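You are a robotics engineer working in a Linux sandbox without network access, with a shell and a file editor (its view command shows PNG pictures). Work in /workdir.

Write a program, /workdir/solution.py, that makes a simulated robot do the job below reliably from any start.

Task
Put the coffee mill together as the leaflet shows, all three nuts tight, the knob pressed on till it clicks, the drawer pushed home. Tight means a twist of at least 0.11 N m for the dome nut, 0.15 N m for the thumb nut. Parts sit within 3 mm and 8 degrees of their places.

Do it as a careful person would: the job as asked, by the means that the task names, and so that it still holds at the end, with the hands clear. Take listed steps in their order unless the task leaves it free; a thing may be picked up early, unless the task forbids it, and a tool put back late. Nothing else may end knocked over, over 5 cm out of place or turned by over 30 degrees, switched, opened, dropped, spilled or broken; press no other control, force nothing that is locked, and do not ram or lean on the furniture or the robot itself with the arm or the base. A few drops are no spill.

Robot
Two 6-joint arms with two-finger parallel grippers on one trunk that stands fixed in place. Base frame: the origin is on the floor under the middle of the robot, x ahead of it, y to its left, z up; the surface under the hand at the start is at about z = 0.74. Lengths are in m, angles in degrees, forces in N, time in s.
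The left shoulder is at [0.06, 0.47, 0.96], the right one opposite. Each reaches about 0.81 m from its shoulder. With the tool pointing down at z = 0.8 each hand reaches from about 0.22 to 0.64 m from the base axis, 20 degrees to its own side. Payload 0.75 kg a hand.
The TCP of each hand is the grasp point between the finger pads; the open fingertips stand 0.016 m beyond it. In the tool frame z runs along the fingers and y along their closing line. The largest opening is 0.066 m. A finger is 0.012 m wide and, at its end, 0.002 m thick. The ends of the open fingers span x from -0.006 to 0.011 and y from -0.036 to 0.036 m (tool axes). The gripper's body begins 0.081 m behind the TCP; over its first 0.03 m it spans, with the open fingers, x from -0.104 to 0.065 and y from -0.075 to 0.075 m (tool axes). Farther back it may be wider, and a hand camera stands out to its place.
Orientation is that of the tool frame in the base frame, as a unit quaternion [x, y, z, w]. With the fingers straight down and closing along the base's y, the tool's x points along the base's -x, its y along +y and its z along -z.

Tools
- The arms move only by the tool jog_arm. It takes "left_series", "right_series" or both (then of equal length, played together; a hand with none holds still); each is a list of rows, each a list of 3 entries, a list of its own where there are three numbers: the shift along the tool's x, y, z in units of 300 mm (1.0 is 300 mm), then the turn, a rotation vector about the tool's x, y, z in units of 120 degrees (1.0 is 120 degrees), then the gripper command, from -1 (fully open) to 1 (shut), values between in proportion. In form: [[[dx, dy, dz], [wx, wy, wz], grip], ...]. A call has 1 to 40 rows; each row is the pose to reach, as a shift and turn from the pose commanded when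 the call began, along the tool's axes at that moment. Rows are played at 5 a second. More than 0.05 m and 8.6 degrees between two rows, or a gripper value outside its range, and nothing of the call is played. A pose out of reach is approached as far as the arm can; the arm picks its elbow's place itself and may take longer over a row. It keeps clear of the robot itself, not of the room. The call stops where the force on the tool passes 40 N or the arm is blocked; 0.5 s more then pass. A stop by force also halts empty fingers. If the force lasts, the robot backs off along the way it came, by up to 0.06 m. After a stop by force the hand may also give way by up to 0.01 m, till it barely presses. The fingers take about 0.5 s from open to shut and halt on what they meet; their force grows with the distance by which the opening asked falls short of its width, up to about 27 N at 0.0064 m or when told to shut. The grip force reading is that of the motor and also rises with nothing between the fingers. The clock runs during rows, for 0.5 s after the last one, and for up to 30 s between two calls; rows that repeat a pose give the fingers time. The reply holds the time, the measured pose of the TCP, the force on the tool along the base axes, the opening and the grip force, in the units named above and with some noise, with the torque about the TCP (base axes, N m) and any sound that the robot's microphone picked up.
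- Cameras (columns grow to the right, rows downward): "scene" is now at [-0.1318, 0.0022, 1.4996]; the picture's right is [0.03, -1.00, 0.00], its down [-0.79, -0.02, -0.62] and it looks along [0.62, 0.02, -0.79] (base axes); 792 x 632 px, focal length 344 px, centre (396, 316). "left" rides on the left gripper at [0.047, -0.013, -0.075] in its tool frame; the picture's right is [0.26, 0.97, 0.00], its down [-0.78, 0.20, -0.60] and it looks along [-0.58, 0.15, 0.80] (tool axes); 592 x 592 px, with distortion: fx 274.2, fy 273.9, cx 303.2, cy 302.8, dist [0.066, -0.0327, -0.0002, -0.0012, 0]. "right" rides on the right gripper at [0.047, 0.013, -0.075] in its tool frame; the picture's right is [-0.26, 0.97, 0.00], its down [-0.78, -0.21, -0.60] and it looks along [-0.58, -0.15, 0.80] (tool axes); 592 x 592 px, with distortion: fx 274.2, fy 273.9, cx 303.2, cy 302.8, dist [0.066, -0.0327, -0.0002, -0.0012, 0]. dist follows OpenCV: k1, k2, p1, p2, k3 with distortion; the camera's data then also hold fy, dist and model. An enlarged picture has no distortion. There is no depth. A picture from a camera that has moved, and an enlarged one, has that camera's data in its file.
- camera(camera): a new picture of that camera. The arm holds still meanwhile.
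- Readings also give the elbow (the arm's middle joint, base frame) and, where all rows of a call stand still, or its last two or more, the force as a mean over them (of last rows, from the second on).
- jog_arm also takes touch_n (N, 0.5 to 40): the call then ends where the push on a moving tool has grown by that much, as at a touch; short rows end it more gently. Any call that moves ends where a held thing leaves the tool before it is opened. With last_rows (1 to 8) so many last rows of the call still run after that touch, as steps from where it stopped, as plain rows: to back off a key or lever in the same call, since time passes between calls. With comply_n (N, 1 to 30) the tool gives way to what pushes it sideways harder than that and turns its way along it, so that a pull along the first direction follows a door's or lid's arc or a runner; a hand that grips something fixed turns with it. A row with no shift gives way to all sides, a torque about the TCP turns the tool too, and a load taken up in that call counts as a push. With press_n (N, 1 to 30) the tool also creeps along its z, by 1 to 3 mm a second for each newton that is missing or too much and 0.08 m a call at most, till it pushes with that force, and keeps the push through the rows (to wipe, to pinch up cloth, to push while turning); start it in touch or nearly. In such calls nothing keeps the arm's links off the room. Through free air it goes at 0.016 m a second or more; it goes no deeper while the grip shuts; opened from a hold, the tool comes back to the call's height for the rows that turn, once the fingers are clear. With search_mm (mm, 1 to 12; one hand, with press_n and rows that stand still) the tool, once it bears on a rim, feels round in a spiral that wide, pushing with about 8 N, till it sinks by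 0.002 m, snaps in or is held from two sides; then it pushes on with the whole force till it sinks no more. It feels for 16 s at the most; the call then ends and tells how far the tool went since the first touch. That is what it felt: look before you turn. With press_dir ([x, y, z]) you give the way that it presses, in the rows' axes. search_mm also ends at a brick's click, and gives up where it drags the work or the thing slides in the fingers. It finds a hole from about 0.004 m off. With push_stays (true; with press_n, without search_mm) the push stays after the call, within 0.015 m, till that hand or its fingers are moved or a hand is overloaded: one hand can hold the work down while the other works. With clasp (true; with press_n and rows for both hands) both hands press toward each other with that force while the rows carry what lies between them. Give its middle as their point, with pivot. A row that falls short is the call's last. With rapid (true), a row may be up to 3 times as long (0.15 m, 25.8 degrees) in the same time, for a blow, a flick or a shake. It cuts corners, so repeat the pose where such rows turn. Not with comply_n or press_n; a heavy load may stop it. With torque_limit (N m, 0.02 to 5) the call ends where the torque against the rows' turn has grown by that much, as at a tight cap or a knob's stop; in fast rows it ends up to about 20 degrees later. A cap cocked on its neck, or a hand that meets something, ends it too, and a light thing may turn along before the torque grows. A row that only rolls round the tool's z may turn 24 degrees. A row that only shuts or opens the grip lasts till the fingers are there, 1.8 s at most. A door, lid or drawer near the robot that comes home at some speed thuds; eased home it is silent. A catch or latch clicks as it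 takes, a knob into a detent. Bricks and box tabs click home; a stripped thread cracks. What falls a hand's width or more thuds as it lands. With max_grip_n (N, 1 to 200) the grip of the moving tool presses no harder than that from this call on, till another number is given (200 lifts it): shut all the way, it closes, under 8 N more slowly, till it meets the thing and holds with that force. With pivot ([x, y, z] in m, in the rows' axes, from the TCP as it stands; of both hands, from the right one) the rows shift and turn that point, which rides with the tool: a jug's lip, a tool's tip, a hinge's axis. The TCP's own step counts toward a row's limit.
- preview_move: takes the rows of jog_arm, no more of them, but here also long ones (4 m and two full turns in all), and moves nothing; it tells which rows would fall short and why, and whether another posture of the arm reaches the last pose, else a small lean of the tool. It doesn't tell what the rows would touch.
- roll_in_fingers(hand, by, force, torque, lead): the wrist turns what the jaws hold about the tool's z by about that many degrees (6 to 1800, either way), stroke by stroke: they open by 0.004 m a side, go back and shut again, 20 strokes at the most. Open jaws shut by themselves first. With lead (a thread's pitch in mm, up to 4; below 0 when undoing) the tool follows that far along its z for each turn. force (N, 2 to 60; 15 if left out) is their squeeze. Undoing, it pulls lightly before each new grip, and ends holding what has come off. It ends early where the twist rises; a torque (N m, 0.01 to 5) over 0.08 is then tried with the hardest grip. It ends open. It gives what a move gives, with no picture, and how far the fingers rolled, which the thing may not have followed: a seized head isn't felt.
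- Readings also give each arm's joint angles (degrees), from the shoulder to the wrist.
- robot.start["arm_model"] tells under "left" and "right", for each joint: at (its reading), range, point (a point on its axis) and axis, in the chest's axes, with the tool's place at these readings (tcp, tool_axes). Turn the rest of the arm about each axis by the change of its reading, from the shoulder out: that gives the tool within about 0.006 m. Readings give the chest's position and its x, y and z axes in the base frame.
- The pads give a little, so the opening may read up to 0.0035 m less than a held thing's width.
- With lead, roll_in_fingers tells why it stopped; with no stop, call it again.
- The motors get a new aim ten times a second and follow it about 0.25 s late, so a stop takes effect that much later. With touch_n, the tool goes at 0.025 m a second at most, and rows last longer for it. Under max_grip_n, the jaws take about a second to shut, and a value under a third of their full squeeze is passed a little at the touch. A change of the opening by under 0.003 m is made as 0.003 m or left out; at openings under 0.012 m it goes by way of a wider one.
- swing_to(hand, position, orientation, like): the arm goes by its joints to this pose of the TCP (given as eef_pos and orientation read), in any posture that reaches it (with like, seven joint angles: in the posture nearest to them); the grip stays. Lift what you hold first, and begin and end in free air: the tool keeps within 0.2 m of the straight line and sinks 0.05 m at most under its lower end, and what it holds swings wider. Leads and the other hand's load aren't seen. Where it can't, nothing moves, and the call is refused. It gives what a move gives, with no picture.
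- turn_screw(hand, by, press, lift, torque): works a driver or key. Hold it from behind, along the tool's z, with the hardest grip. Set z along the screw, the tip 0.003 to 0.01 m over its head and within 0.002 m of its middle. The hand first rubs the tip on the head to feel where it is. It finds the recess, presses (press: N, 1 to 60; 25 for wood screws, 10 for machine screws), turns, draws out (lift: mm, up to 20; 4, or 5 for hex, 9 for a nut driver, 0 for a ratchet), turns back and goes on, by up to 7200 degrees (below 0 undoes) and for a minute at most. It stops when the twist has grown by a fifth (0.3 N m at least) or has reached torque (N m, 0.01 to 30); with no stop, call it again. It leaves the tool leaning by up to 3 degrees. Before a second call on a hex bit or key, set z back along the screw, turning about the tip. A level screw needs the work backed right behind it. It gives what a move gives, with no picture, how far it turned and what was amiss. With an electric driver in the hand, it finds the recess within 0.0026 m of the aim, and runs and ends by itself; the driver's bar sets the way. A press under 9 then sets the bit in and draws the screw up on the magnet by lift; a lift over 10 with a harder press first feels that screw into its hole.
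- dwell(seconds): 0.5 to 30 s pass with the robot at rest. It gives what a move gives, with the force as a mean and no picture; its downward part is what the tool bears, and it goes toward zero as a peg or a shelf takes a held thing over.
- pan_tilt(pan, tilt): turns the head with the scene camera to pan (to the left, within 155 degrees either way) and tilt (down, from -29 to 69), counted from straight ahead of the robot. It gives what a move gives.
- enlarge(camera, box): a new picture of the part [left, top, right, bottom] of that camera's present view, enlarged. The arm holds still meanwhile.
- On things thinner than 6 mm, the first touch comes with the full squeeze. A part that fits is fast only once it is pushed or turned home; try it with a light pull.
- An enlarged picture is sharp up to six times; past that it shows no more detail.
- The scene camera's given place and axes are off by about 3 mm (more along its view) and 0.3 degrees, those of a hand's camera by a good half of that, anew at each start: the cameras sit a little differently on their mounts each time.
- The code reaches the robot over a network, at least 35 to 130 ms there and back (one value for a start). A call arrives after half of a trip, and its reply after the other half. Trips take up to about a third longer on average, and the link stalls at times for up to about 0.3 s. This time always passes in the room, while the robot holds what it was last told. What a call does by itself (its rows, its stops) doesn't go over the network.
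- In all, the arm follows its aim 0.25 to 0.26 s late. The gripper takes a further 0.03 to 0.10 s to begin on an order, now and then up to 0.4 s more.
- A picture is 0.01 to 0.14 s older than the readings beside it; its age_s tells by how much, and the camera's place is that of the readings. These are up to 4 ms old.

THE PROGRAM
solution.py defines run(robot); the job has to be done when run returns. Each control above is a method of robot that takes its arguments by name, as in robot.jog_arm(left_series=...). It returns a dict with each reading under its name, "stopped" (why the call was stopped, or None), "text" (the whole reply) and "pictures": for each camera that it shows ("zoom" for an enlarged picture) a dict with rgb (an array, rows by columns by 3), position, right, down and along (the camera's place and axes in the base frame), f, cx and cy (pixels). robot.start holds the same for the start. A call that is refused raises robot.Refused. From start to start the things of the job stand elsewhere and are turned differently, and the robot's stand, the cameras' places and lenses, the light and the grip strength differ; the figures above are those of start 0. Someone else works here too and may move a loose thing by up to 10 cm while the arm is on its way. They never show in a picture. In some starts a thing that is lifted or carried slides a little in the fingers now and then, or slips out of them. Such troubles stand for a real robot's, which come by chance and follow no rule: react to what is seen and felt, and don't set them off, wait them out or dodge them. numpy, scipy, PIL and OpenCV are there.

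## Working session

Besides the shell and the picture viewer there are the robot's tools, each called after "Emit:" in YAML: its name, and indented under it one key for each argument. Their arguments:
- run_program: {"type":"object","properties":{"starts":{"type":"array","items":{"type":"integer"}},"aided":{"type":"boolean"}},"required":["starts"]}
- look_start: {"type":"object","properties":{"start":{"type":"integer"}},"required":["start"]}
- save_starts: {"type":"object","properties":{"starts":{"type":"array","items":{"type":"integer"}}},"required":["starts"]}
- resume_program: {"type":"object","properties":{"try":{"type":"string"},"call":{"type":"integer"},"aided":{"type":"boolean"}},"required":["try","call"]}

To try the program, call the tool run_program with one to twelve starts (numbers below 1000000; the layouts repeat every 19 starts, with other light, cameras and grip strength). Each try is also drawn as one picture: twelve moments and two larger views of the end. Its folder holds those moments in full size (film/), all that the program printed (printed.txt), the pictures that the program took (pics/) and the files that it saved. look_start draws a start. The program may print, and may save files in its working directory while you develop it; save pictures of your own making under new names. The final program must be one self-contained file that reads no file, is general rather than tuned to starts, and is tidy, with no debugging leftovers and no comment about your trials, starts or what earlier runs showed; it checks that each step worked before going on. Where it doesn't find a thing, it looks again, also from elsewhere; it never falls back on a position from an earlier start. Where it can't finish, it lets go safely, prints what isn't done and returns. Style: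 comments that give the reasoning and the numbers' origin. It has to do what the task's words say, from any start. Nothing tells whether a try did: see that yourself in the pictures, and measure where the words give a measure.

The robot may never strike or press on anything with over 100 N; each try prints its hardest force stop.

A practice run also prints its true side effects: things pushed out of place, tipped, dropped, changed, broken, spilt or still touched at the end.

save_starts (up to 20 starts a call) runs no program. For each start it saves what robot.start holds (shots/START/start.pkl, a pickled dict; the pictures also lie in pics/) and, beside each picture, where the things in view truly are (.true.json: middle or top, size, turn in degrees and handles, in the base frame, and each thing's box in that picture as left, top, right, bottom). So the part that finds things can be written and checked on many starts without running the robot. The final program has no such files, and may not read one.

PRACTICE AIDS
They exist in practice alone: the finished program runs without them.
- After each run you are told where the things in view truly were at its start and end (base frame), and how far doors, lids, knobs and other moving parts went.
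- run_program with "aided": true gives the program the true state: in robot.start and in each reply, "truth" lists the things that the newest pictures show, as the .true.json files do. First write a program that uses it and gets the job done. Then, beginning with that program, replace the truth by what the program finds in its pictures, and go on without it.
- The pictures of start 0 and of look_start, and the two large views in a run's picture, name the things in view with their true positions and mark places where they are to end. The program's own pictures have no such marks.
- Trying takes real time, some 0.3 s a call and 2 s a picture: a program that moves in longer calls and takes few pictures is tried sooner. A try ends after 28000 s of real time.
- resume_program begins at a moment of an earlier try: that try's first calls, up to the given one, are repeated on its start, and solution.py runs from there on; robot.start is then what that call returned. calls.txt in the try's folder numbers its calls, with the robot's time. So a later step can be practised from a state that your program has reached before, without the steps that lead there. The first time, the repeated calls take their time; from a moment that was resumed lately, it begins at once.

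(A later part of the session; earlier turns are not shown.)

```bash
cd /workdir && cat src/c_vision.py src/d_parts.py
```

```text
# ---------------------------------------------------------------- pictures

FIELD = np.array([[0.15, -0.7], [1.0, 0.8]])  # corners of the area in which things are sought


class Picture:
    """A picture without distortion. given is the camera's pose as told, pose as it is believed to be."""

    def __init__(self, data):
        self.rgb = np.ascontiguousarray(data["rgb"])
        self.f, self.centre = data["f"], np.array([data["cx"], data["cy"]], float)
        if data.get("dist") is not None:
            lens = np.array([[self.f, 0, self.centre[0]], [0, data["fy"], self.centre[1]], [0, 0, 1]])
            ideal = np.array([[self.f, 0, self.centre[0]], [0, self.f, self.centre[1]], [0, 0, 1]])
            self.rgb = cv2.undistort(self.rgb, lens, np.array(data["dist"]), None, ideal)
        # The given centre counts from the picture's corner, array indices from the first pixel's middle.
        self.centre = self.centre - 0.5
        axes = np.array([data["right"], data["down"], data["along"]]).T
        self.pose = self.given = pose(Rotation.from_matrix(axes).as_matrix(), data["position"])
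        self.size = np.array(self.rgb.shape[1::-1])
        self.fingers, self._slopes, self._maps = [], None, None

    def pixels(self, points):
        """Pixels of points that are given in the camera's frame."""
        return self.f * points[..., :2] / np.maximum(points[..., 2:], 1e-3) + self.centre

    def rays(self, pixels):
        flat = (np.asarray(pixels, float) - self.centre) / self.f
        return np.concatenate([flat, np.ones_like(flat[..., :1])], -1)

    def around(self, point, radius, size):
        """The part of the picture round a point, shrunk if need be so that radius is size pixels."""
        point = carry(inv(self.pose), point)
        reach = self.f * radius / point[2]
        low, high = (np.clip(self.pixels(point) + side * (1.8 * reach + 12), [0, 0], self.size).astype(int) for side in (-1, 1))
        return self.part(low, high, min(size / reach, 1))

    def coarse(self, point, detail):
        """The picture, shrunk if need be so that a detail of that size at a point is 2 pixels at most."""
        scale = 2 * norm(point - self.pose[:3, 3]) / max(self.f * detail, 1e-9)
        return self.part(np.zeros(2, int), self.size, scale) if scale < 1 else self

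    def part(self, low, high, scale):
        part = copy(self)
        part.rgb = cv2.resize(self.rgb[low[1]:high[1], low[0]:high[0]], None, fx=scale, fy=scale, interpolation=cv2.INTER_AREA)
        part.f, part.centre = self.f * scale, (self.centre - low + 0.5) * scale - 0.5
        part.size, part._slopes, part._maps = np.array(part.rgb.shape[1::-1]), None, None
        return part

    def colours(self):
        """A mask for each of the parts' colours. The light is evened out on the table's wood first.
        Hues are in degrees; the limits lie between those that the materials show."""
        def split(rgb):
            hue, saturation, value = cv2.split(cv2.cvtColor(rgb, cv2.COLOR_RGB2HSV))
            return (hue + 60) % 360 - 60, saturation, value

        smooth = cv2.GaussianBlur(self.rgb.astype(np.float32), (0, 0), 1.0)
        h, s, v = split(smooth)
        wood = (h > 28) & (h < 46) & (s > 0.35) & (s < 0.75) & (v > 80)
        if wood.mean() > 0.02:
            h, s, v = split(smooth * (np.float32([150, 115, 68]) / np.median(smooth[wood], 0)))
        return {"dull": (s * v < 0.72 * cv2.blur(s * v, (81, 81))) | (v < 0.8 * cv2.blur(v, (81, 81))),
                "wood": (h > 30) & (h < 44) & (s > 0.38) & (s < 0.8) & (v > 70),
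                "black": (v < 65) & (s * v < 22),
                "grey": ((s < 0.3) | (h > 160) & (h < 240)) & (v > 65),
                "red": (h > -20) & (h < 14) & (s > 0.5) & (v > 50),
                "brown": (h > 8) & (h < 29) & (s > 0.3) & (s * v > 22) & (v > 45),
                "brass": (h > 35) & (h < 58) & (s > 0.62) & (s * v > 95)}

    def covered(self, pieces):
        """Mask of the pixels that show the pieces, given as (shape, pose)."""
        mask = np.zeros(self.rgb.shape[:2], np.uint8)
        for shape, at in pieces:
            for corners in (carry(inv(self.pose) @ at, lump) for lump in shape.lumps):
                if (corners[:, 2] > 0.005).sum() > 2:
                    cv2.fillConvexPoly(mask, cv2.convexHull(self.pixels(corners[corners[:, 2] > 0.005]).astype(np.int32)), 1)
        return mask

    def from_above(self, mask, height, cell):
        """A mask as it maps onto a level plane, in cells of that size; rows count along x from FIELD's corner."""
        plane = (inv(self.pose) @ shift(*FIELD[0], height))[:3, [1, 0, 3]] * [cell, cell, 1]
        lens = np.array([[self.f, 0, self.centre[0]], [0, self.f, self.centre[1]], [0, 0, 1]])
        size = tuple(int(n) for n in np.ptp(FIELD, axis=0)[::-1] / cell)
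        flat = cv2.warpPerspective(mask.astype(np.float32), lens @ plane, size, flags=cv2.INTER_LINEAR | cv2.WARP_INVERSE_MAP)
        return flat * (plane[2, 0] * np.arange(size[0]) + plane[2, 1] * np.arange(size[1])[:, None] + plane[2, 2] > 0.02)

    def slopes(self):
        """Colour gradients along x and y, in units of the picture's grain."""
        if self._slopes is None:
            # A logarithm makes an edge in the shade count like one in the light.
            smooth = np.log(cv2.GaussianBlur(self.rgb.astype(np.float32), (0, 0), 1.0) + 25)
            grey = smooth.mean(2, keepdims=True)
            smooth = grey + 1.5 * (smooth - grey)
            gx, gy = cv2.Scharr(smooth, -1, 1, 0) / 32, cv2.Scharr(smooth, -1, 0, 1) / 32
            grain = max(np.median(np.sqrt((gx ** 2 + gy ** 2).sum(2))), 0.004)
            self._slopes = gx / grain, gy / grain
        return self._slopes

    def edge_maps(self, blur):
        """For eight directions, how surely an edge with that normal runs near each pixel."""
        if self._maps is None:
            gx, gy = self.slopes()
            across = [np.sqrt(((gx * np.cos(a) + gy * np.sin(a)) ** 2).sum(2))
                      for a in np.arange(8, dtype=np.float32) * np.pi / 8]
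            net = [np.maximum(across[k] - 1.2 * across[(k + 4) % 8] - 0.7, 0) for k in range(8)]
            self._maps = {0: np.array([n / (n + 3) for n in net], np.float32)}
        if blur not in self._maps:
            disc = cv2.getStructuringElement(cv2.MORPH_ELLIPSE, (2 * (blur // 2) + 1,) * 2)
            self._maps[blur] = np.array([cv2.GaussianBlur(cv2.dilate(m, disc), (0, 0), blur / 2)
                                         for m in self._maps[0]])
        return self._maps[blur]

    def profiles(self, pixels, normals, reach):
        """Edge strength along each normal, in half pixels from -reach to reach."""
        along = np.arange(-reach, reach + 0.25, 0.5)
        tangents = normals[:, ::-1] * [-1, 1]
        total = 0
        for side in (-2, 0, 2):
            at = (pixels + side * tangents)[:, None] + along[None, :, None] * normals[:, None]
            at = at.astype(np.float32)
            gx, gy = (cv2.remap(g, at[..., 0], at[..., 1], cv2.INTER_LINEAR) for g in self.slopes())
            total = total + gx * normals[:, None, :1] + gy * normals[:, None, 1:]
        return along, np.sqrt((total ** 2).sum(2)) / 3


# ---------------------------------------------------------------- fitting

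NONE = np.zeros(1)  # for a sight without unknowns


class Sight:
    """One shape in one picture. place(x) gives the shape's pose in the camera's frame for the
    unknowns x; screens lists (shape, place, margin) of the things that may hide it."""

    def __init__(self, picture, shape, place, screens=(), solid=True):
        self.picture, self.shape, self.place = picture, shape, place
        self.screens = [(shape, place, -0.15 * MM)] * solid + list(screens)
        self.support = 0.0

    def sample(self, x, most=400):
        """Choose the edge points that are in view for the unknowns x."""
        here = self.place(x)
        points, tangents = self.shape.outline(inv(here)[:3, 3])
        seen = carry(here, points)
        pixels = self.picture.pixels(seen)
        keep = (seen[:, 2] > 0.02) & (pixels > 4).all(1) & (pixels < self.picture.size - 5).all(1)
        for shape, place, margin in self.screens:
            back = inv(place(x))
            keep[keep] = ~shape.hides(back[:3, 3], carry(back, seen[keep]), margin)
        index = np.flatnonzero(keep)
        # Points closer than 3 px tell the same thing twice.
        length = np.linalg.norm(self.picture.pixels(carry(here, points[index] + tangents[index] * MM))
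                                - pixels[index], axis=1) * self.shape.step
        spacing = max(3.0, length.sum() / most)
        count = np.floor(np.cumsum(np.minimum(length / spacing, 1)) + 1e-6)
        index = index[np.diff(count, prepend=0) > 0]
        self.points, self.tangents = points[index], tangents[index]

    def likeness(self, x, blur, moves=np.zeros((1, 2))):
        """How well the chosen points lie on the picture's edges, for each move of them in pixels."""
        pixels, normals, _ = self.linearise(x, np.zeros((1, len(x))))
        at = np.clip(np.rint(pixels + moves[:, None]).astype(int), 0, self.picture.size - 1)
        return self.picture.edge_maps(blur)[direction_bins(normals), at[..., 1], at[..., 0]].sum(1) / max(len(pixels), 8)

    def linearise(self, x, steps):
        """Pixels, normals, and the pixels' change for each of the steps of the unknowns."""
        here = self.place(x)
        pixels = self.picture.pixels(carry(here, self.points))
        along = self.picture.pixels(carry(here, self.points + self.tangents * 1e-4)) - pixels
        normals = along[:, ::-1] * [1, -1] / (np.linalg.norm(along, axis=1, keepdims=True) + 1e-12)
        rates = [self.picture.pixels(carry(self.place(x + 0.01 * step), self.points)) - pixels
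                 for step in steps]
        return pixels, normals, np.stack(rates, -1) * 100


def direction_bins(normals):
    return np.round(np.arctan2(normals[:, 1], normals[:, 0]) / (np.pi / 8)).astype(int) % 8


def search(sights, x, steps, tries=3000):
    """Coarse fit: draw guesses some steps around x, keep those whose edges meet the picture's, draw closer."""
    rng = np.random.default_rng(0)
    parts = []
    for sight in sights:
        sight.sample(x, 150)
        if len(sight.points):
            pixels, normals, rates = sight.linearise(x, steps)
            parts.append((sight.picture, pixels, direction_bins(normals), rates.astype(np.float32)))
    if not parts:
        return x
    moment = sum(np.einsum("nik,nil->kl", r, r) for *_, r in parts) / sum(len(r) for *_, r in parts)
    guesses = rng.normal(size=(tries, len(steps))) * 1.2
    first = np.sqrt(np.trace(moment)) / 5
    for blur in [b for b in (16, 8, 4) if b <= 1.5 * first] + [2, 2, 0]:
        score = -0.004 * (guesses ** 2).sum(1)
        for picture, pixels, bins, rates in parts:
            at = np.rint(pixels + np.einsum("nik,gk->gni", rates, guesses.astype(np.float32))).astype(int)
            at = np.clip(at, 0, picture.size - 1)
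            score += picture.edge_maps(blur)[bins, at[..., 1], at[..., 0]].sum(1) / sum(len(p[1]) for p in parts)
        best = guesses[np.argsort(-score)[:tries // 30]]
        # New guesses move the edges by about half the blur, and far more in ways that hardly move them.
        scatter = np.linalg.inv(moment * len(steps) / max(blur * 0.7, 1.2) ** 2 + np.eye(len(steps)) * 4)
        guesses = np.repeat(best, 30, 0)
        guesses[np.arange(len(guesses)) % 30 > 0] += rng.multivariate_normal(
            np.zeros(len(steps)), scatter, len(best) * 29, method="cholesky")
    return x + best[0] @ steps


def refine(sights, x, spread, reaches=(5, 4, 3, 2, 2, 1.5)):
    """Fine fit: pull each edge point to the likeliest edge on its normal, by robust least squares.
    Returns the unknowns and their covariance, and leaves in each sight the share of its
    points that found an edge."""
    for reach in reaches:
        matrix, vector = np.eye(len(x)), -x / spread
        for sight in sights:
            sight.sample(x)
            sight.support = 0.0
            if len(sight.points) < 4:
                continue
            pixels, normals, rates = sight.linearise(x, np.diag(spread))
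            along, strength = sight.picture.profiles(pixels, normals, 2 * reach)
            left, middle, right = strength[:, :-2], strength[:, 1:-1], strength[:, 2:]
            merit = np.where((middle >= left) & (middle > right), np.maximum(middle - 1.2, 0), 0)
            merit = merit / (merit + 3) * np.exp(-0.5 * (along[1:-1] / reach) ** 2)
            pick = (np.arange(len(merit)), merit.argmax(1))
            bend = np.minimum(left[pick] - 2 * middle[pick] + right[pick], -1e-6)
            error = along[1:-1][pick[1]] + np.clip(0.25 * (left[pick] - right[pick]) / bend, -0.3, 0.3)
            weight = merit[pick] / (1 + (2 * error / reach) ** 2)
            sight.support = float(np.mean((merit[pick] > 0.15) & (np.abs(error) < 2)))
            # Neighbours err alike, so a point counts as a measure good to only about 3 px.
            rows = np.einsum("ni,nik->nk", normals, rates) / 3
            matrix += rows.T @ (rows * weight[:, None])
            vector += rows.T @ (weight * error / 3)
        x = x + np.linalg.solve(matrix, vector) * spread
    return x, np.linalg.inv(matrix) * np.outer(spread, spread)


# ---------------------------------------------------------------- the parts and the hand
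# All sizes were measured by fitting these models to close pictures. Each part's origin is the
# middle of its underside as it sits in the mill.

def with_opening(s):
    return s.line((-29, -62, 11), (-29, -62, 45.3)).line((-29, -62, 45.3), (29, -62, 45.3)).line((29, -62, 45.3), (29, -62, 11))


def case_shape():
    """x runs along the studs; the drawer's opening faces -y."""
    s = Shape(1.5).rectangle(-86, 86, -66, 66, 80).rectangle(-86, 86, -66, 66, 72.5)
    s.rectangle(-23.6, 23.6, -23.6, 23.6, 80).rectangle(-16, 16, -16, 16, 72).circle(10.3, 72.3)
    s.rectangle(-87.6, 87.6, -67.4, 67.4, 6.5).block(-87.6, 87.6, -67.4, 67.4, 0, 6.5)
    with_opening(s).block(-82, 82, -62, 62, 6.5, 72)
    for side in (-1, 1):
        s.block(23.6 * side, 86 * side, -66, 66, 72.5, 80).block(-25, 25, 23.6 * side, 66 * side, 72.5, 80)
        s.drum(3, 80, 3, 92, (70 * side, 0), (True, False)).circle(2.1, 93, (70 * side, 0))
        s.line((82 * side, -62, 8), (82 * side, -62, 72)).line((82 * side, 62, 8), (82 * side, 62, 72))
    return s


def cone_shape():
    s = Shape(0.7).drum(4, 0, 4, 12, rims=(True, False)).drum(13.9, 14.8, 6.85, 32.2).drum(3.95, 32.2, 3.95, 92.6)
    return s.block(-2.7, 2.7, -2.7, 2.7, 92.6, 102.7).drum(2.5, 103, 2.5, 111, rims=(False, False)).circle(1.6, 112)


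def square_shape():
    """The square on the cone burr's shaft. Only the crank cares how it is turned."""
    s = Shape(0.3)
    for a, b in product((-1, 1), repeat=2):
        s.line((2.8 * a, 0, 103), (2.8 * a, 2.4 * b, 103)).line((0, 2.8 * a, 103), (2.4 * b, 2.8 * a, 103))
        s.line((2.65 * a, 2.65 * b, 93.5), (2.65 * a, 2.65 * b, 102))
        s.line((2.8 * a, 0, 92.6), (2.8 * a, 2.4 * b, 92.6)).line((0, 2.8 * a, 92.6), (2.4 * b, 2.8 * a, 92.6))
    return s.block(-2.7, 2.7, -2.7, 2.7, 92.6, 102.7).solid([(x, y, z) for x, y in product((-1.8, 1.8), repeat=2) for z in (103, 112)])


def hopper_shape():
    """x runs along the ears, y along the bridge that carries the middle ring."""
    s = Shape(1.0).drum(25, 0, 25, 14, rims=(True, False)).drum(25, 14, 41, 38, rims=(False, True), wall=3.5)
    s.circle(37.5, 38).drum(11, 29, 11, 38, rims=(False, True)).circle(7.7, 38)
    for a, b in product((-1, 1), repeat=2):
        s.line((3.2 * a, 11 * b, 38), (3.2 * a, 36 * b, 38))
        s.line((24 * a, 10.5 * b, 3), (81 * a, 10.5 * b, 3)).line((24 * a, 10.5 * b, 0), (81 * a, 10.5 * b, 0))
        s.line((81 * a, 0, 3), (81 * a, 10.5 * b, 3))
    s.circle(4, 3, (70, 0)).circle(4, 3, (-70, 0))
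    return s.block(-81, 81, -10.5, 10.5, 0, 3).block(-3.2, 3.2, -36, 36, 33, 38)


def crank_shape():
    """x runs from the hub to the pin."""
    s = Shape(0.7).box(-8.8, 8.8, -8.8, 8.8, 0, 10).rectangle(-3.5, 3.5, -3.5, 3.5, 10)
    s.box(8.8, 65, -5.3, 5.3, 0, 8).drum(8.7, 0, 8.7, 10, (72, 0))
    return s.drum(3.3, 10, 3.3, 23.5, (72, 0), (True, False)).circle(2.4, 25, (72, 0))


def drawer_shape():
    """The origin is under the back of the front panel; the box runs along +y."""
    s = Shape(1.0).rectangle(-28.3, 28.3, 0, 86.5, 0).rectangle(-28.3, 28.3, 0, 86.5, 33).rectangle(-24.3, 24.3, 0, 82.5, 33)
    s.block(-28.3, 28.3, 0, 86.5, 0, 4).block(-28.3, 28.3, 82.5, 86.5, 0, 33)
    for side in (-1, 1):
        s.block(24.3 * side, 28.3 * side, 0, 86.5, 0, 33)
        s.line((28.3 * side, 0, 0), (28.3 * side, 0, 33)).line((28.3 * side, 86.5, 0), (28.3 * side, 86.5, 33))
    return s.box(-33, 33, -7.4, 0, 0, 40).block(-9, 9, -25, -7.4, 11, 29)


def knob_shape():
    s = Shape().drum(11, 0, 11, 14.4).drum(11, 14.4, 13.5, 18.8, rims=(False, True))
    return s.drum(13.5, 18.8, 14, 29, rims=(False, True)).drum(14, 29, 9, 34, rims=(False, True))


def finger_shape():
    """The finger on the tool's +y side, with y counted from its pad."""
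    s = Shape(1.0).line((7.3, 0, 15.6), (-0.9, -0.1, 15.3)).line((-0.9, -0.1, 15.3), (-24.8, 6.5, -50.5))
    s.line((8.2, 3.2, 15.5), (16.4, 19.7, -24))
    s.solid([*product((-6, 11), (0, 3), (16,)), *product((-16, 17), (1, 20), (-24,)),
             *product((-27, 25), (6, 27), (-58,))])
    return s.block(-27, 25, 2, 30, -81, -58)


SQUARE = square_shape()
OPENING = with_opening(Shape(1.5))
FINGER = finger_shape()
# The gripper's body as the task gives it, the hand camera before it and the wrist behind it.
HAND = Shape().block(-104, 65, -75, 75, -111, -81).block(32, 66, -28, 28, -81, -61).block(-104, 50, -50, 50, -230, -111)
FOREARM = Shape().block(-35, 35, -35, 35, -30, 310)  # from the elbow along z
PAD = np.array([2, 0, 11]) * MM  # the middle of the fingers' last centimetre
TIPS = np.array([2, 0, 16]) * MM

ALL_ROUND = range(0, 360, 15)
TILTS = (-30, -15, 0, 10, 20, 30, 40, 48)  # beyond 48 degrees the gripper's body meets the table
Grip = namedtuple("Grip", "tool width")


def grips(site, width, turns=ALL_ROUND, tilts=TILTS, pad=PAD):
    """Tool poses in a part's frame that put the pads on both sides of site (mm). The closing line is
    level: along y, turned about z. The fingers point down, tilted about that line. With the usual
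    tilts the site is raised, so that the fingertips stay as high as they are when upright."""
    found = []
    for turn, tilt in product(turns, tilts):
        tool = spin(z=turn * DEG) @ spin(y=np.pi - tilt * DEG) @ shift(*-pad)
        dip = -carry(tool, FINGER.corners)[:, 2].min() - 5 * MM if tilts is TILTS else 0
        found.append(Grip(shift(*np.array(site) * MM + dip * UP) @ tool, width * MM))
    return found


class Kind:
    """A sort of thing. period is the turn about z after which it is the same again, 0 if it is round.
    mark = (colour, radius, point) names a patch of colour by which it is first spotted. leans are the
    turns about y, from upright, in which it can rest on the table. holds are its grips when it stands
    upright, lying_holds those when it does not."""

    def __init__(self, name, shape, period, mark, holds=(), leans=(0,), lying_holds=()):
        self.name, self.shape, self.period = name, shape, period * DEG
        self.colour, self.patch, self.mark = mark[0], mark[1] * MM, np.array(mark[2]) * MM
        self.grips, self.lying_grips = holds, lying_holds
        rests = [spin(y=lean * DEG) for lean in leans]
        self.rests = [shift(z=-carry(rest, shape.corners)[:, 2].min()) @ rest for rest in rests]

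    def grips_at(self, p):
        return self.grips if upright(p) else self.lying_grips or self.grips


def all_sides(height, width):
    """Grips for a part that lies on its side or on its head, with the closing line along its y."""
    return grips((0, 0, height), width, (0, 180), range(-180, 180, 10))


# The case is held between the wall of its recess and the long edge of its top.
CASE = Kind("case", case_shape(), 360, ("brown", 45, (0, 0, 80)),
            [grip for y in (-44.8, 44.8) for grip in grips((0, y, 79), 42.4, (0, 180))])
CONE = Kind("cone burr", cone_shape(), 0, ("dull", 10, (0, 0, 20)),
            grips((0, 0, 50), 7.9, tilts=range(-60, 91, 10)), (0, 96.5), all_sides(50, 7.9))
RING = Kind("ring burr", Shape(0.7).box(-23, 23, -23, 23, 0, 8).drum(20, 8, 20, 22).circle(16.4, 22), 90,
            ("grey", 20, (0, 0, 14)), grips((0, 0, 16), 40), (0, 102, 180), all_sides(4, 46))
HOPPER = Kind("hopper", hopper_shape(), 180, ("brown", 30, (0, 0, 25)),
              grips((0, 0, 34), 22, (60, 75, 90, 105, 120, 240, 255, 270, 285, 300)))
# A nut is turned about the tool's z, so it has to be held on that axis.
ON_AXIS = PAD * [0, 1, 1]
THUMB_NUT = Kind("thumb nut", Shape().drum(7.2, 0, 7.2, 8, rims=(True, False)).drum(10.45, 8, 10.45, 22).circle(4.1, 22), 0,
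                 ("brass", 8, (0, 0, 17)), grips((0, 0, 16), 20.9, pad=ON_AXIS), (0, 90, 180), all_sides(14, 20.9))
BUSH = Kind("bush", Shape().drum(6.9, 0, 6.9, 9, rims=(True, False)).drum(11, 9, 11, 18).circle(5.05, 18), 0,
            ("brass", 8, (0, 0, 15)), grips((0, 0, 15), 22), (0, 90, 180), all_sides(13, 22))
SPRING = Kind("spring", Shape().drum(7.4, 0.8, 7.4, 14.2).circle(4.5, 14.2), 0,
              ("grey", 6, (0, 0, 9)), grips((0, 0, 9), 14.8), (0, 90), all_sides(8, 14.8))
COLLAR = Kind("collar", Shape(rough=0.5).drum(15.55, 0, 15.55, 9).circle(5, 9), 0, ("black", 12, (0, 0, 6)), grips((0, 0, 7), 31.4))
CRANK = Kind("crank", crank_shape(), 360, ("black", 25, (36, 0, 5)), grips((0, 0, 7), 17.6, (0, 180)))
DOME_NUT = Kind("dome nut", Shape().drum(12, 0, 12, 9.5).drum(12, 9.5, 11, 13, rims=(False, True)).block(-4, 4, -4, 4, 13, 15),
                0, ("grey", 9, (0, 0, 13)), grips((0, 0, 7.5), 24, pad=ON_AXIS), (0, 90, 180), all_sides(6, 24))
KNOB = Kind("knob", knob_shape(), 0, ("red", 12, (0, 0, 19)), grips((0, 0, 25), 27.8), (0, 82, 180), all_sides(24, 27.8))
DRAWER = Kind("drawer", drawer_shape(), 360, ("brown", 16, (0, -4, 33)),
              grips((0, 24, 25), 56.6, (90, 270)) + grips((0, -3.7, 36), 7.4, (0, 180)))
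# What only stands in the way: the block that the parts came on, with its pegs, and the leaflet on its stand.
BLOCK = Kind("parts block", Shape(1.5).box(-70, 70, -24, 24, 0, 15).block(-58, 58, -4, 4, 15, 24), 180, ("grey", 35, (0, 0, 15)))
LEAFLET = Kind("leaflet", Shape(4).loop((-210, -97, 1), (210, -97, 1), (210, 44, 263), (-210, 44, 263))
               .solid([(x, *yz) for x in (-210, 210) for yz in ((-97, 0), (44, 263), (96, 0))]), 360, ("grey", 110, (0, -25, 130)))
TOPS = {BLOCK: 0.016, CASE: 0.08}  # the heights of the flat tops on which a small part may stand instead of the table
```

```bash
cd /workdir && grep -v "creep\|opening" runs/050_start54/log.txt | sed -n '/=== s05/,$p' | cut -c1-260 | head -90
```

```text
=== s05 at call 204 t 243.6 cpu 51
plan thumb nut right 10.66 tilt 48 48
 fit 33 call 206 t 259.5: thumb nut [ 0.7 -4.  1.9] [ 0.1 -0.2 0. ] | thumb:0.94(348)
 fit 34 call 208 t 261.1: thumb nut [ 0.6 -0. -0.3] [ 0.1 -0.1 0. ] | thumb:0.91(339)
pick thumb nut right miss [ 1.8  0.5 -2.2] [-0.   0.8  0.3]
gap 0.0194 0.0209
 fit 35 call 217 t 268.8: thumb nut [ 0.2 -0.1 -0.3] [ 0.1 -0.2 -0. ] | thumb:0.83(269)
 fit 36 call 220 t 275.2: case [-1.2 0.3 -1.8] [ 0.4 -0.1 -0.3]; cone burr [0. 0. 0.] [0. 0. 0.]; thumb nut [0. 0.1 0. ] [-0.2 -0.7 0.1] | case:0.80(346)/0.94(196) hopper:0.95(261)/0.85(343) ring:0.91(23)/0.83(54) thumb:0.90(101)/0.90(231) cone:0.00(0)/0.00(1)
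 fit 37 call 226 t 280.0: case [ 0.6 -0.2 1.5] [-0.1 0.1 -0.1]; cone burr [0. 0. 0.] [0. 0. 0.]; thumb nut [0. 0.1 0. ] [ 0. -0.1 -0. ] | case:0.80(348)/0.93(184) hopper:0.93(206)/0.62(286) ring:0.58(12)/0.71(28) thumb:0.96(100)/0.93(241) cone:0.00(0)/0.00(0)
height thumb nut [ 2.5  2.  23.1] 0.2 0
gate [-0.3 -0.  -0.2]
left 2.2 [10.9  2.7 10. ]
 fit 38 call 242 t 292.1: case [-0.4 -1.4 0.6] [-0.2 -0.4 -0.3]; cone burr [0. 0. 0.] [0. 0. 0.]; thumb nut [ 0.5 -0.  0. ] [-0.2 -0.2 0.1] | case:0.81(339)/0.92(112) hopper:0.84(191)/0.72(162) ring:0.55(11)/0.60(15) thumb:0.95(101)/0.88(264) cone:0.00(0)/0.00
height thumb nut [-0.1 -0.5  6.2] 0.7 0
height thumb nut [-0.1 -0.5  6.2] 0.7 0
 fit 39 call 247 t 297.1: case [0.7 0.2 1. ] [-0.4 0.4 0.3]; cone burr [-0. -0. -0.] [-0.1 0.  0. ]; thumb nut [0.2 0.1 0.1] [-0.4 0.  0. ] | case:0.93(337)/0.00(0) hopper:0.88(331)/0.69(112) ring:0.75(12)/0.00(0) thumb:0.87(131)/0.86(348) cone:0.96(55)/0.00(0
height thumb nut [0.2 0.1 5.7] 0.4 0
 fit 40 call 250 t 301.7: case [-1.2 -0.2 -2.2] [0.1 0. 0. ]; cone burr [ 0. -0. 0.] [0.4 0.1 0. ]; thumb nut [-0.1 -0.2 1.1] [0. 0. 0.] | case:0.92(369)/1.00(32) hopper:0.88(400)/0.75(155) ring:0.96(23)/0.00(2) thumb:0.90(96)/0.88(278) cone:0.94(67)/0.00(0)
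height thumb nut [-0.1 -0.2  6.8] 0.0 0
height thumb nut [-0.1 -0.2  6.8] 0.0 0
hand [0.3 0.5 1.4] trim [0. 0. 0.]
turn 0.03 idle -0.01 19.7 [-0.8 -0.6  0. ] 33 end 1.5
height thumb nut [-0.1 -0.2  6.8] 0.0 0
hand [-0.8 -0.3  0.7] trim [-0.6  0.2  0.9]
turn 0.05 idle -0.02 19.9 [-6.6 -9.7  0.6] 33 end 1.6
height thumb nut [0. 0. 6.] 0.0 0
hand [1.5 1.4 1.3] trim [-1.3  1.4  1.9]
turn 0.07 idle -0.01 19.6 [9.2 8.3 0. ] 32 end -0.1
height thumb nut [0.  0.  5.4] 0.0 0
 fit 41 call 270 t 356.2: case [ 6.8 -4.9 -0.1] [-0.1 0.1 -2. ]; cone burr [0. 0. 0.] [0. 0. 0.]; thumb nut [0.3 0. 0.5] [0. 0. 0.] | case:0.96(328)/0.00(5) hopper:0.94(163)/0.41(29) ring:1.00(10)/0.21(14) thumb:0.95(129)/0.73(257) cone:0.00(0)/0.00(0)
height thumb nut [0.3 0.  5.3] 0.0 0
settle [3.  0.6 5.9]
hand [ 2.5 -1.3  2.6] trim [-3.5  1.3  1.8]
turn 0.09 idle 0.01 19.7 [ 0.1 -2.9  0.9] 33 end 3.4
height thumb nut [0.3 0.  5.3] 0.0 0
hand [3.6 2.1 1.8] trim [-2.9  2.6  3.8]
   [282 jog_arm] stopped in row 21 (right hand): the torque grew by the amount asked; the commanded pose is now the measured one stopped in row 21 (right hand): the torque grew by the amount asked; the commanded pose is now the measured one
turn inf idle -0.08 28.2 [6.6 7.9 2.3] 12 end -1.8
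 fit 42 call 286 t 388.9: case [ 8.4 -3.9 0.5] [-0.  0.3 -1.3]; cone burr [0. 0. 0.] [-0.6 0.4 0. ]; thumb nut [ 0.3 0.2 -0.8] [0. 0. 0.] | case:0.96(334)/0.00(0) hopper:0.84(328)/0.18(57) ring:1.00(13)/0.00(0) thumb:0.93(137)/0.70(222) cone:0.96(53)/0.00(0)
height thumb nut [0.3 0.2 3.9] 0.0 0
hand [ 4.3 -3.  -3.8] trim [-2.9  2.6  3.8]
turn 0.07 idle -0.01 19.6 [-4.1 -7.8 -0.2] 33 end -4.0
height thumb nut [0.3 0.2 3.9] 0.0 0
hand [ 6.3 -4.  -3.8] trim [-2.7  2.3  1.4]
   [291 jog_arm] stopped in row 5 (right hand): the torque grew by the amount asked; the commanded pose is now the measured one stopped in row 5 (right hand): the torque grew by the amount asked; the commanded pose is now the measured one
turn inf idle -0.6 28.2 [-7.  -9.1 -0.9] 14 end -4.3
 fit 43 call 295 t 408.9: case [ 8. -4.9 -0.6] [ 0.1 -0.2 -1.5]; cone burr [-0. -0. -0.] [ 0.2 -0.1 0. ]; thumb nut [-0.  0.2 0.4] [0. 0. 0.] | case:0.76(338)/0.00(0) hopper:0.58(311)/0.11(57) ring:0.77(13)/0.00(0) thumb:0.93(133)/0.71(223) cone:0.60(42)/0.00(
height thumb nut [-0.   0.2  3.7] 0.0 0
hand [ 2.  -2.9 -3.4] trim [-2.7  2.3  1.4]
turn 0.07 idle -0.02 19.7 [ -8.1 -11.2   0.9] 33 end -1.3
height thumb nut [-0.   0.2  3.7] 0.0 0
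hand [ 2.9 -1.3 -1.2] trim [-3.2  1.7  0.6]
   [300 jog_arm] stopped in row 36 (right hand): the held thing left the tool; the commanded pose is now the measured one stopped in row 36 (right hand): the held thing left the tool; the commanded pose is now the measured one
turn 0 idle -0.07 15.0 [-6.4 -7.4 -0.3] 10 end 0.2
height thumb nut [0.  0.  3.1] 0.0 0
hand [ 0.7 -0.  -0.2] trim [-3.2  1.7  0.6]
   [304 jog_arm] stopped in row 13 (right hand): the torque grew by the amount asked; the commanded pose is now the measured one stopped in row 13 (right hand): the torque grew by the amount asked; the commanded pose is now the measured one
turn inf idle -0.15 27.9 [-7.2 -7.9 -1.3] 24 end -2.1
 fit 44 call 308 t 450.9: case [ 6.2 -2.1 -2. ] [-0.1 0.2 -0.1]; cone burr [0. 0. 0.] [0. 0. 0.]; thumb nut [-0.1 -0.1 -0.1] [0. 0. 0.] | case:0.42(337)/0.00(0) hopper:0.43(248)/0.26(72) ring:0.42(12)/0.00(0) thumb:0.35(116)/0.15(263) cone:0.00(0)/0.00(0)
Trouble: the case is not where it was seen.
  rated case 0.3 [396.1 -38.4] 0 139
  rated case 0.3 [396.3 -38.6] 0 139
  rated crank 0.65 [ 432.7 -212.4] 0 147
  rated drawer 0.53 [455.4 250.1] 0 -83
  rated knob 0.47 [ 302.6 -438.6] 82 -68
  rated collar 0.73 [ 455.5 -284. ] 0 0
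  rated bush 0.64 [368.3 227.1] 0 0
  rated thumb nut 0.61 [403.4 359.4] 0 0
  rated dome nut 0.48 [ 327.9 -208.5] 0 0
  rated spring 0.46 [545.9 404.8] 0 0
 fit 45 call 326 t 477.1: case [ 7.5 -3.2 -0.4] [ 0.1 0.5 -0.5]; cone burr [-0. -0. 0.] [ 1. -0.5 0. ]; thumb nut [-0.3 -0.3 -0. ] [-1. -0.1 0. ] | case:0.17(389)/0.05(55) hopper:0.77(272)/0.24(235) ring:0.29(14)/0.00(5) thumb:0.85(94)/0.61(332) cone:0.38(50)/
Trouble: the case is not where it was seen.
  rated case 0.29 [396.3 -38.6] 0 139
  rated case 0.29 [395.8 -38.2] 0 139
  rated crank 0.66 [ 432.7 -212.4] 0 147
  rated drawer 0.53 [455.4 250.1] 0 -83
  rated knob 0.47 [ 302.6 -438.7] 82 -68
  rated collar 0.72 [ 455.5 -284. ] 0 0
  rated bush 0.65 [368.3 227.2] 0 0
  rated thumb nut 0.63 [403.4 359.4] 0 0
  rated dome nut 0.49 [ 327.9 -208.5] 0 0
  rated spring 0.44 [546.1 404.8] 0 0
 fit 46 call 344 t 507.4: case [ 6.4 -1.3 -1.3] [-0.  0.7 -0.5]; cone burr [-0. -0. 0.] [ 1. -0.4 0. ]; thumb nut [-0.2 -0.1 -0.1] [-0.8 -0.3 0. ] | case:0.19(390)/0.11(63) hopper:0.75(271)/0.20(242) ring:0.36(14)/0.00(5) thumb:0.72(93)/0.51(332) cone:0.41(49)
Trouble: the case is not where it was seen.
  rated case 0.3 [396.  -38.3] 0 139
  rated case 0.29 [396.3 -38.6] 0 139
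  rated crank 0.65 [ 432.7 -212.5] 0 147
  rated drawer 0.53 [455.5 250.1] 0 -83
  rated knob 0.47 [ 302.7 -438.6] 82 -69
  rated collar 0.73 [ 455.5 -284. ] 0 0
```

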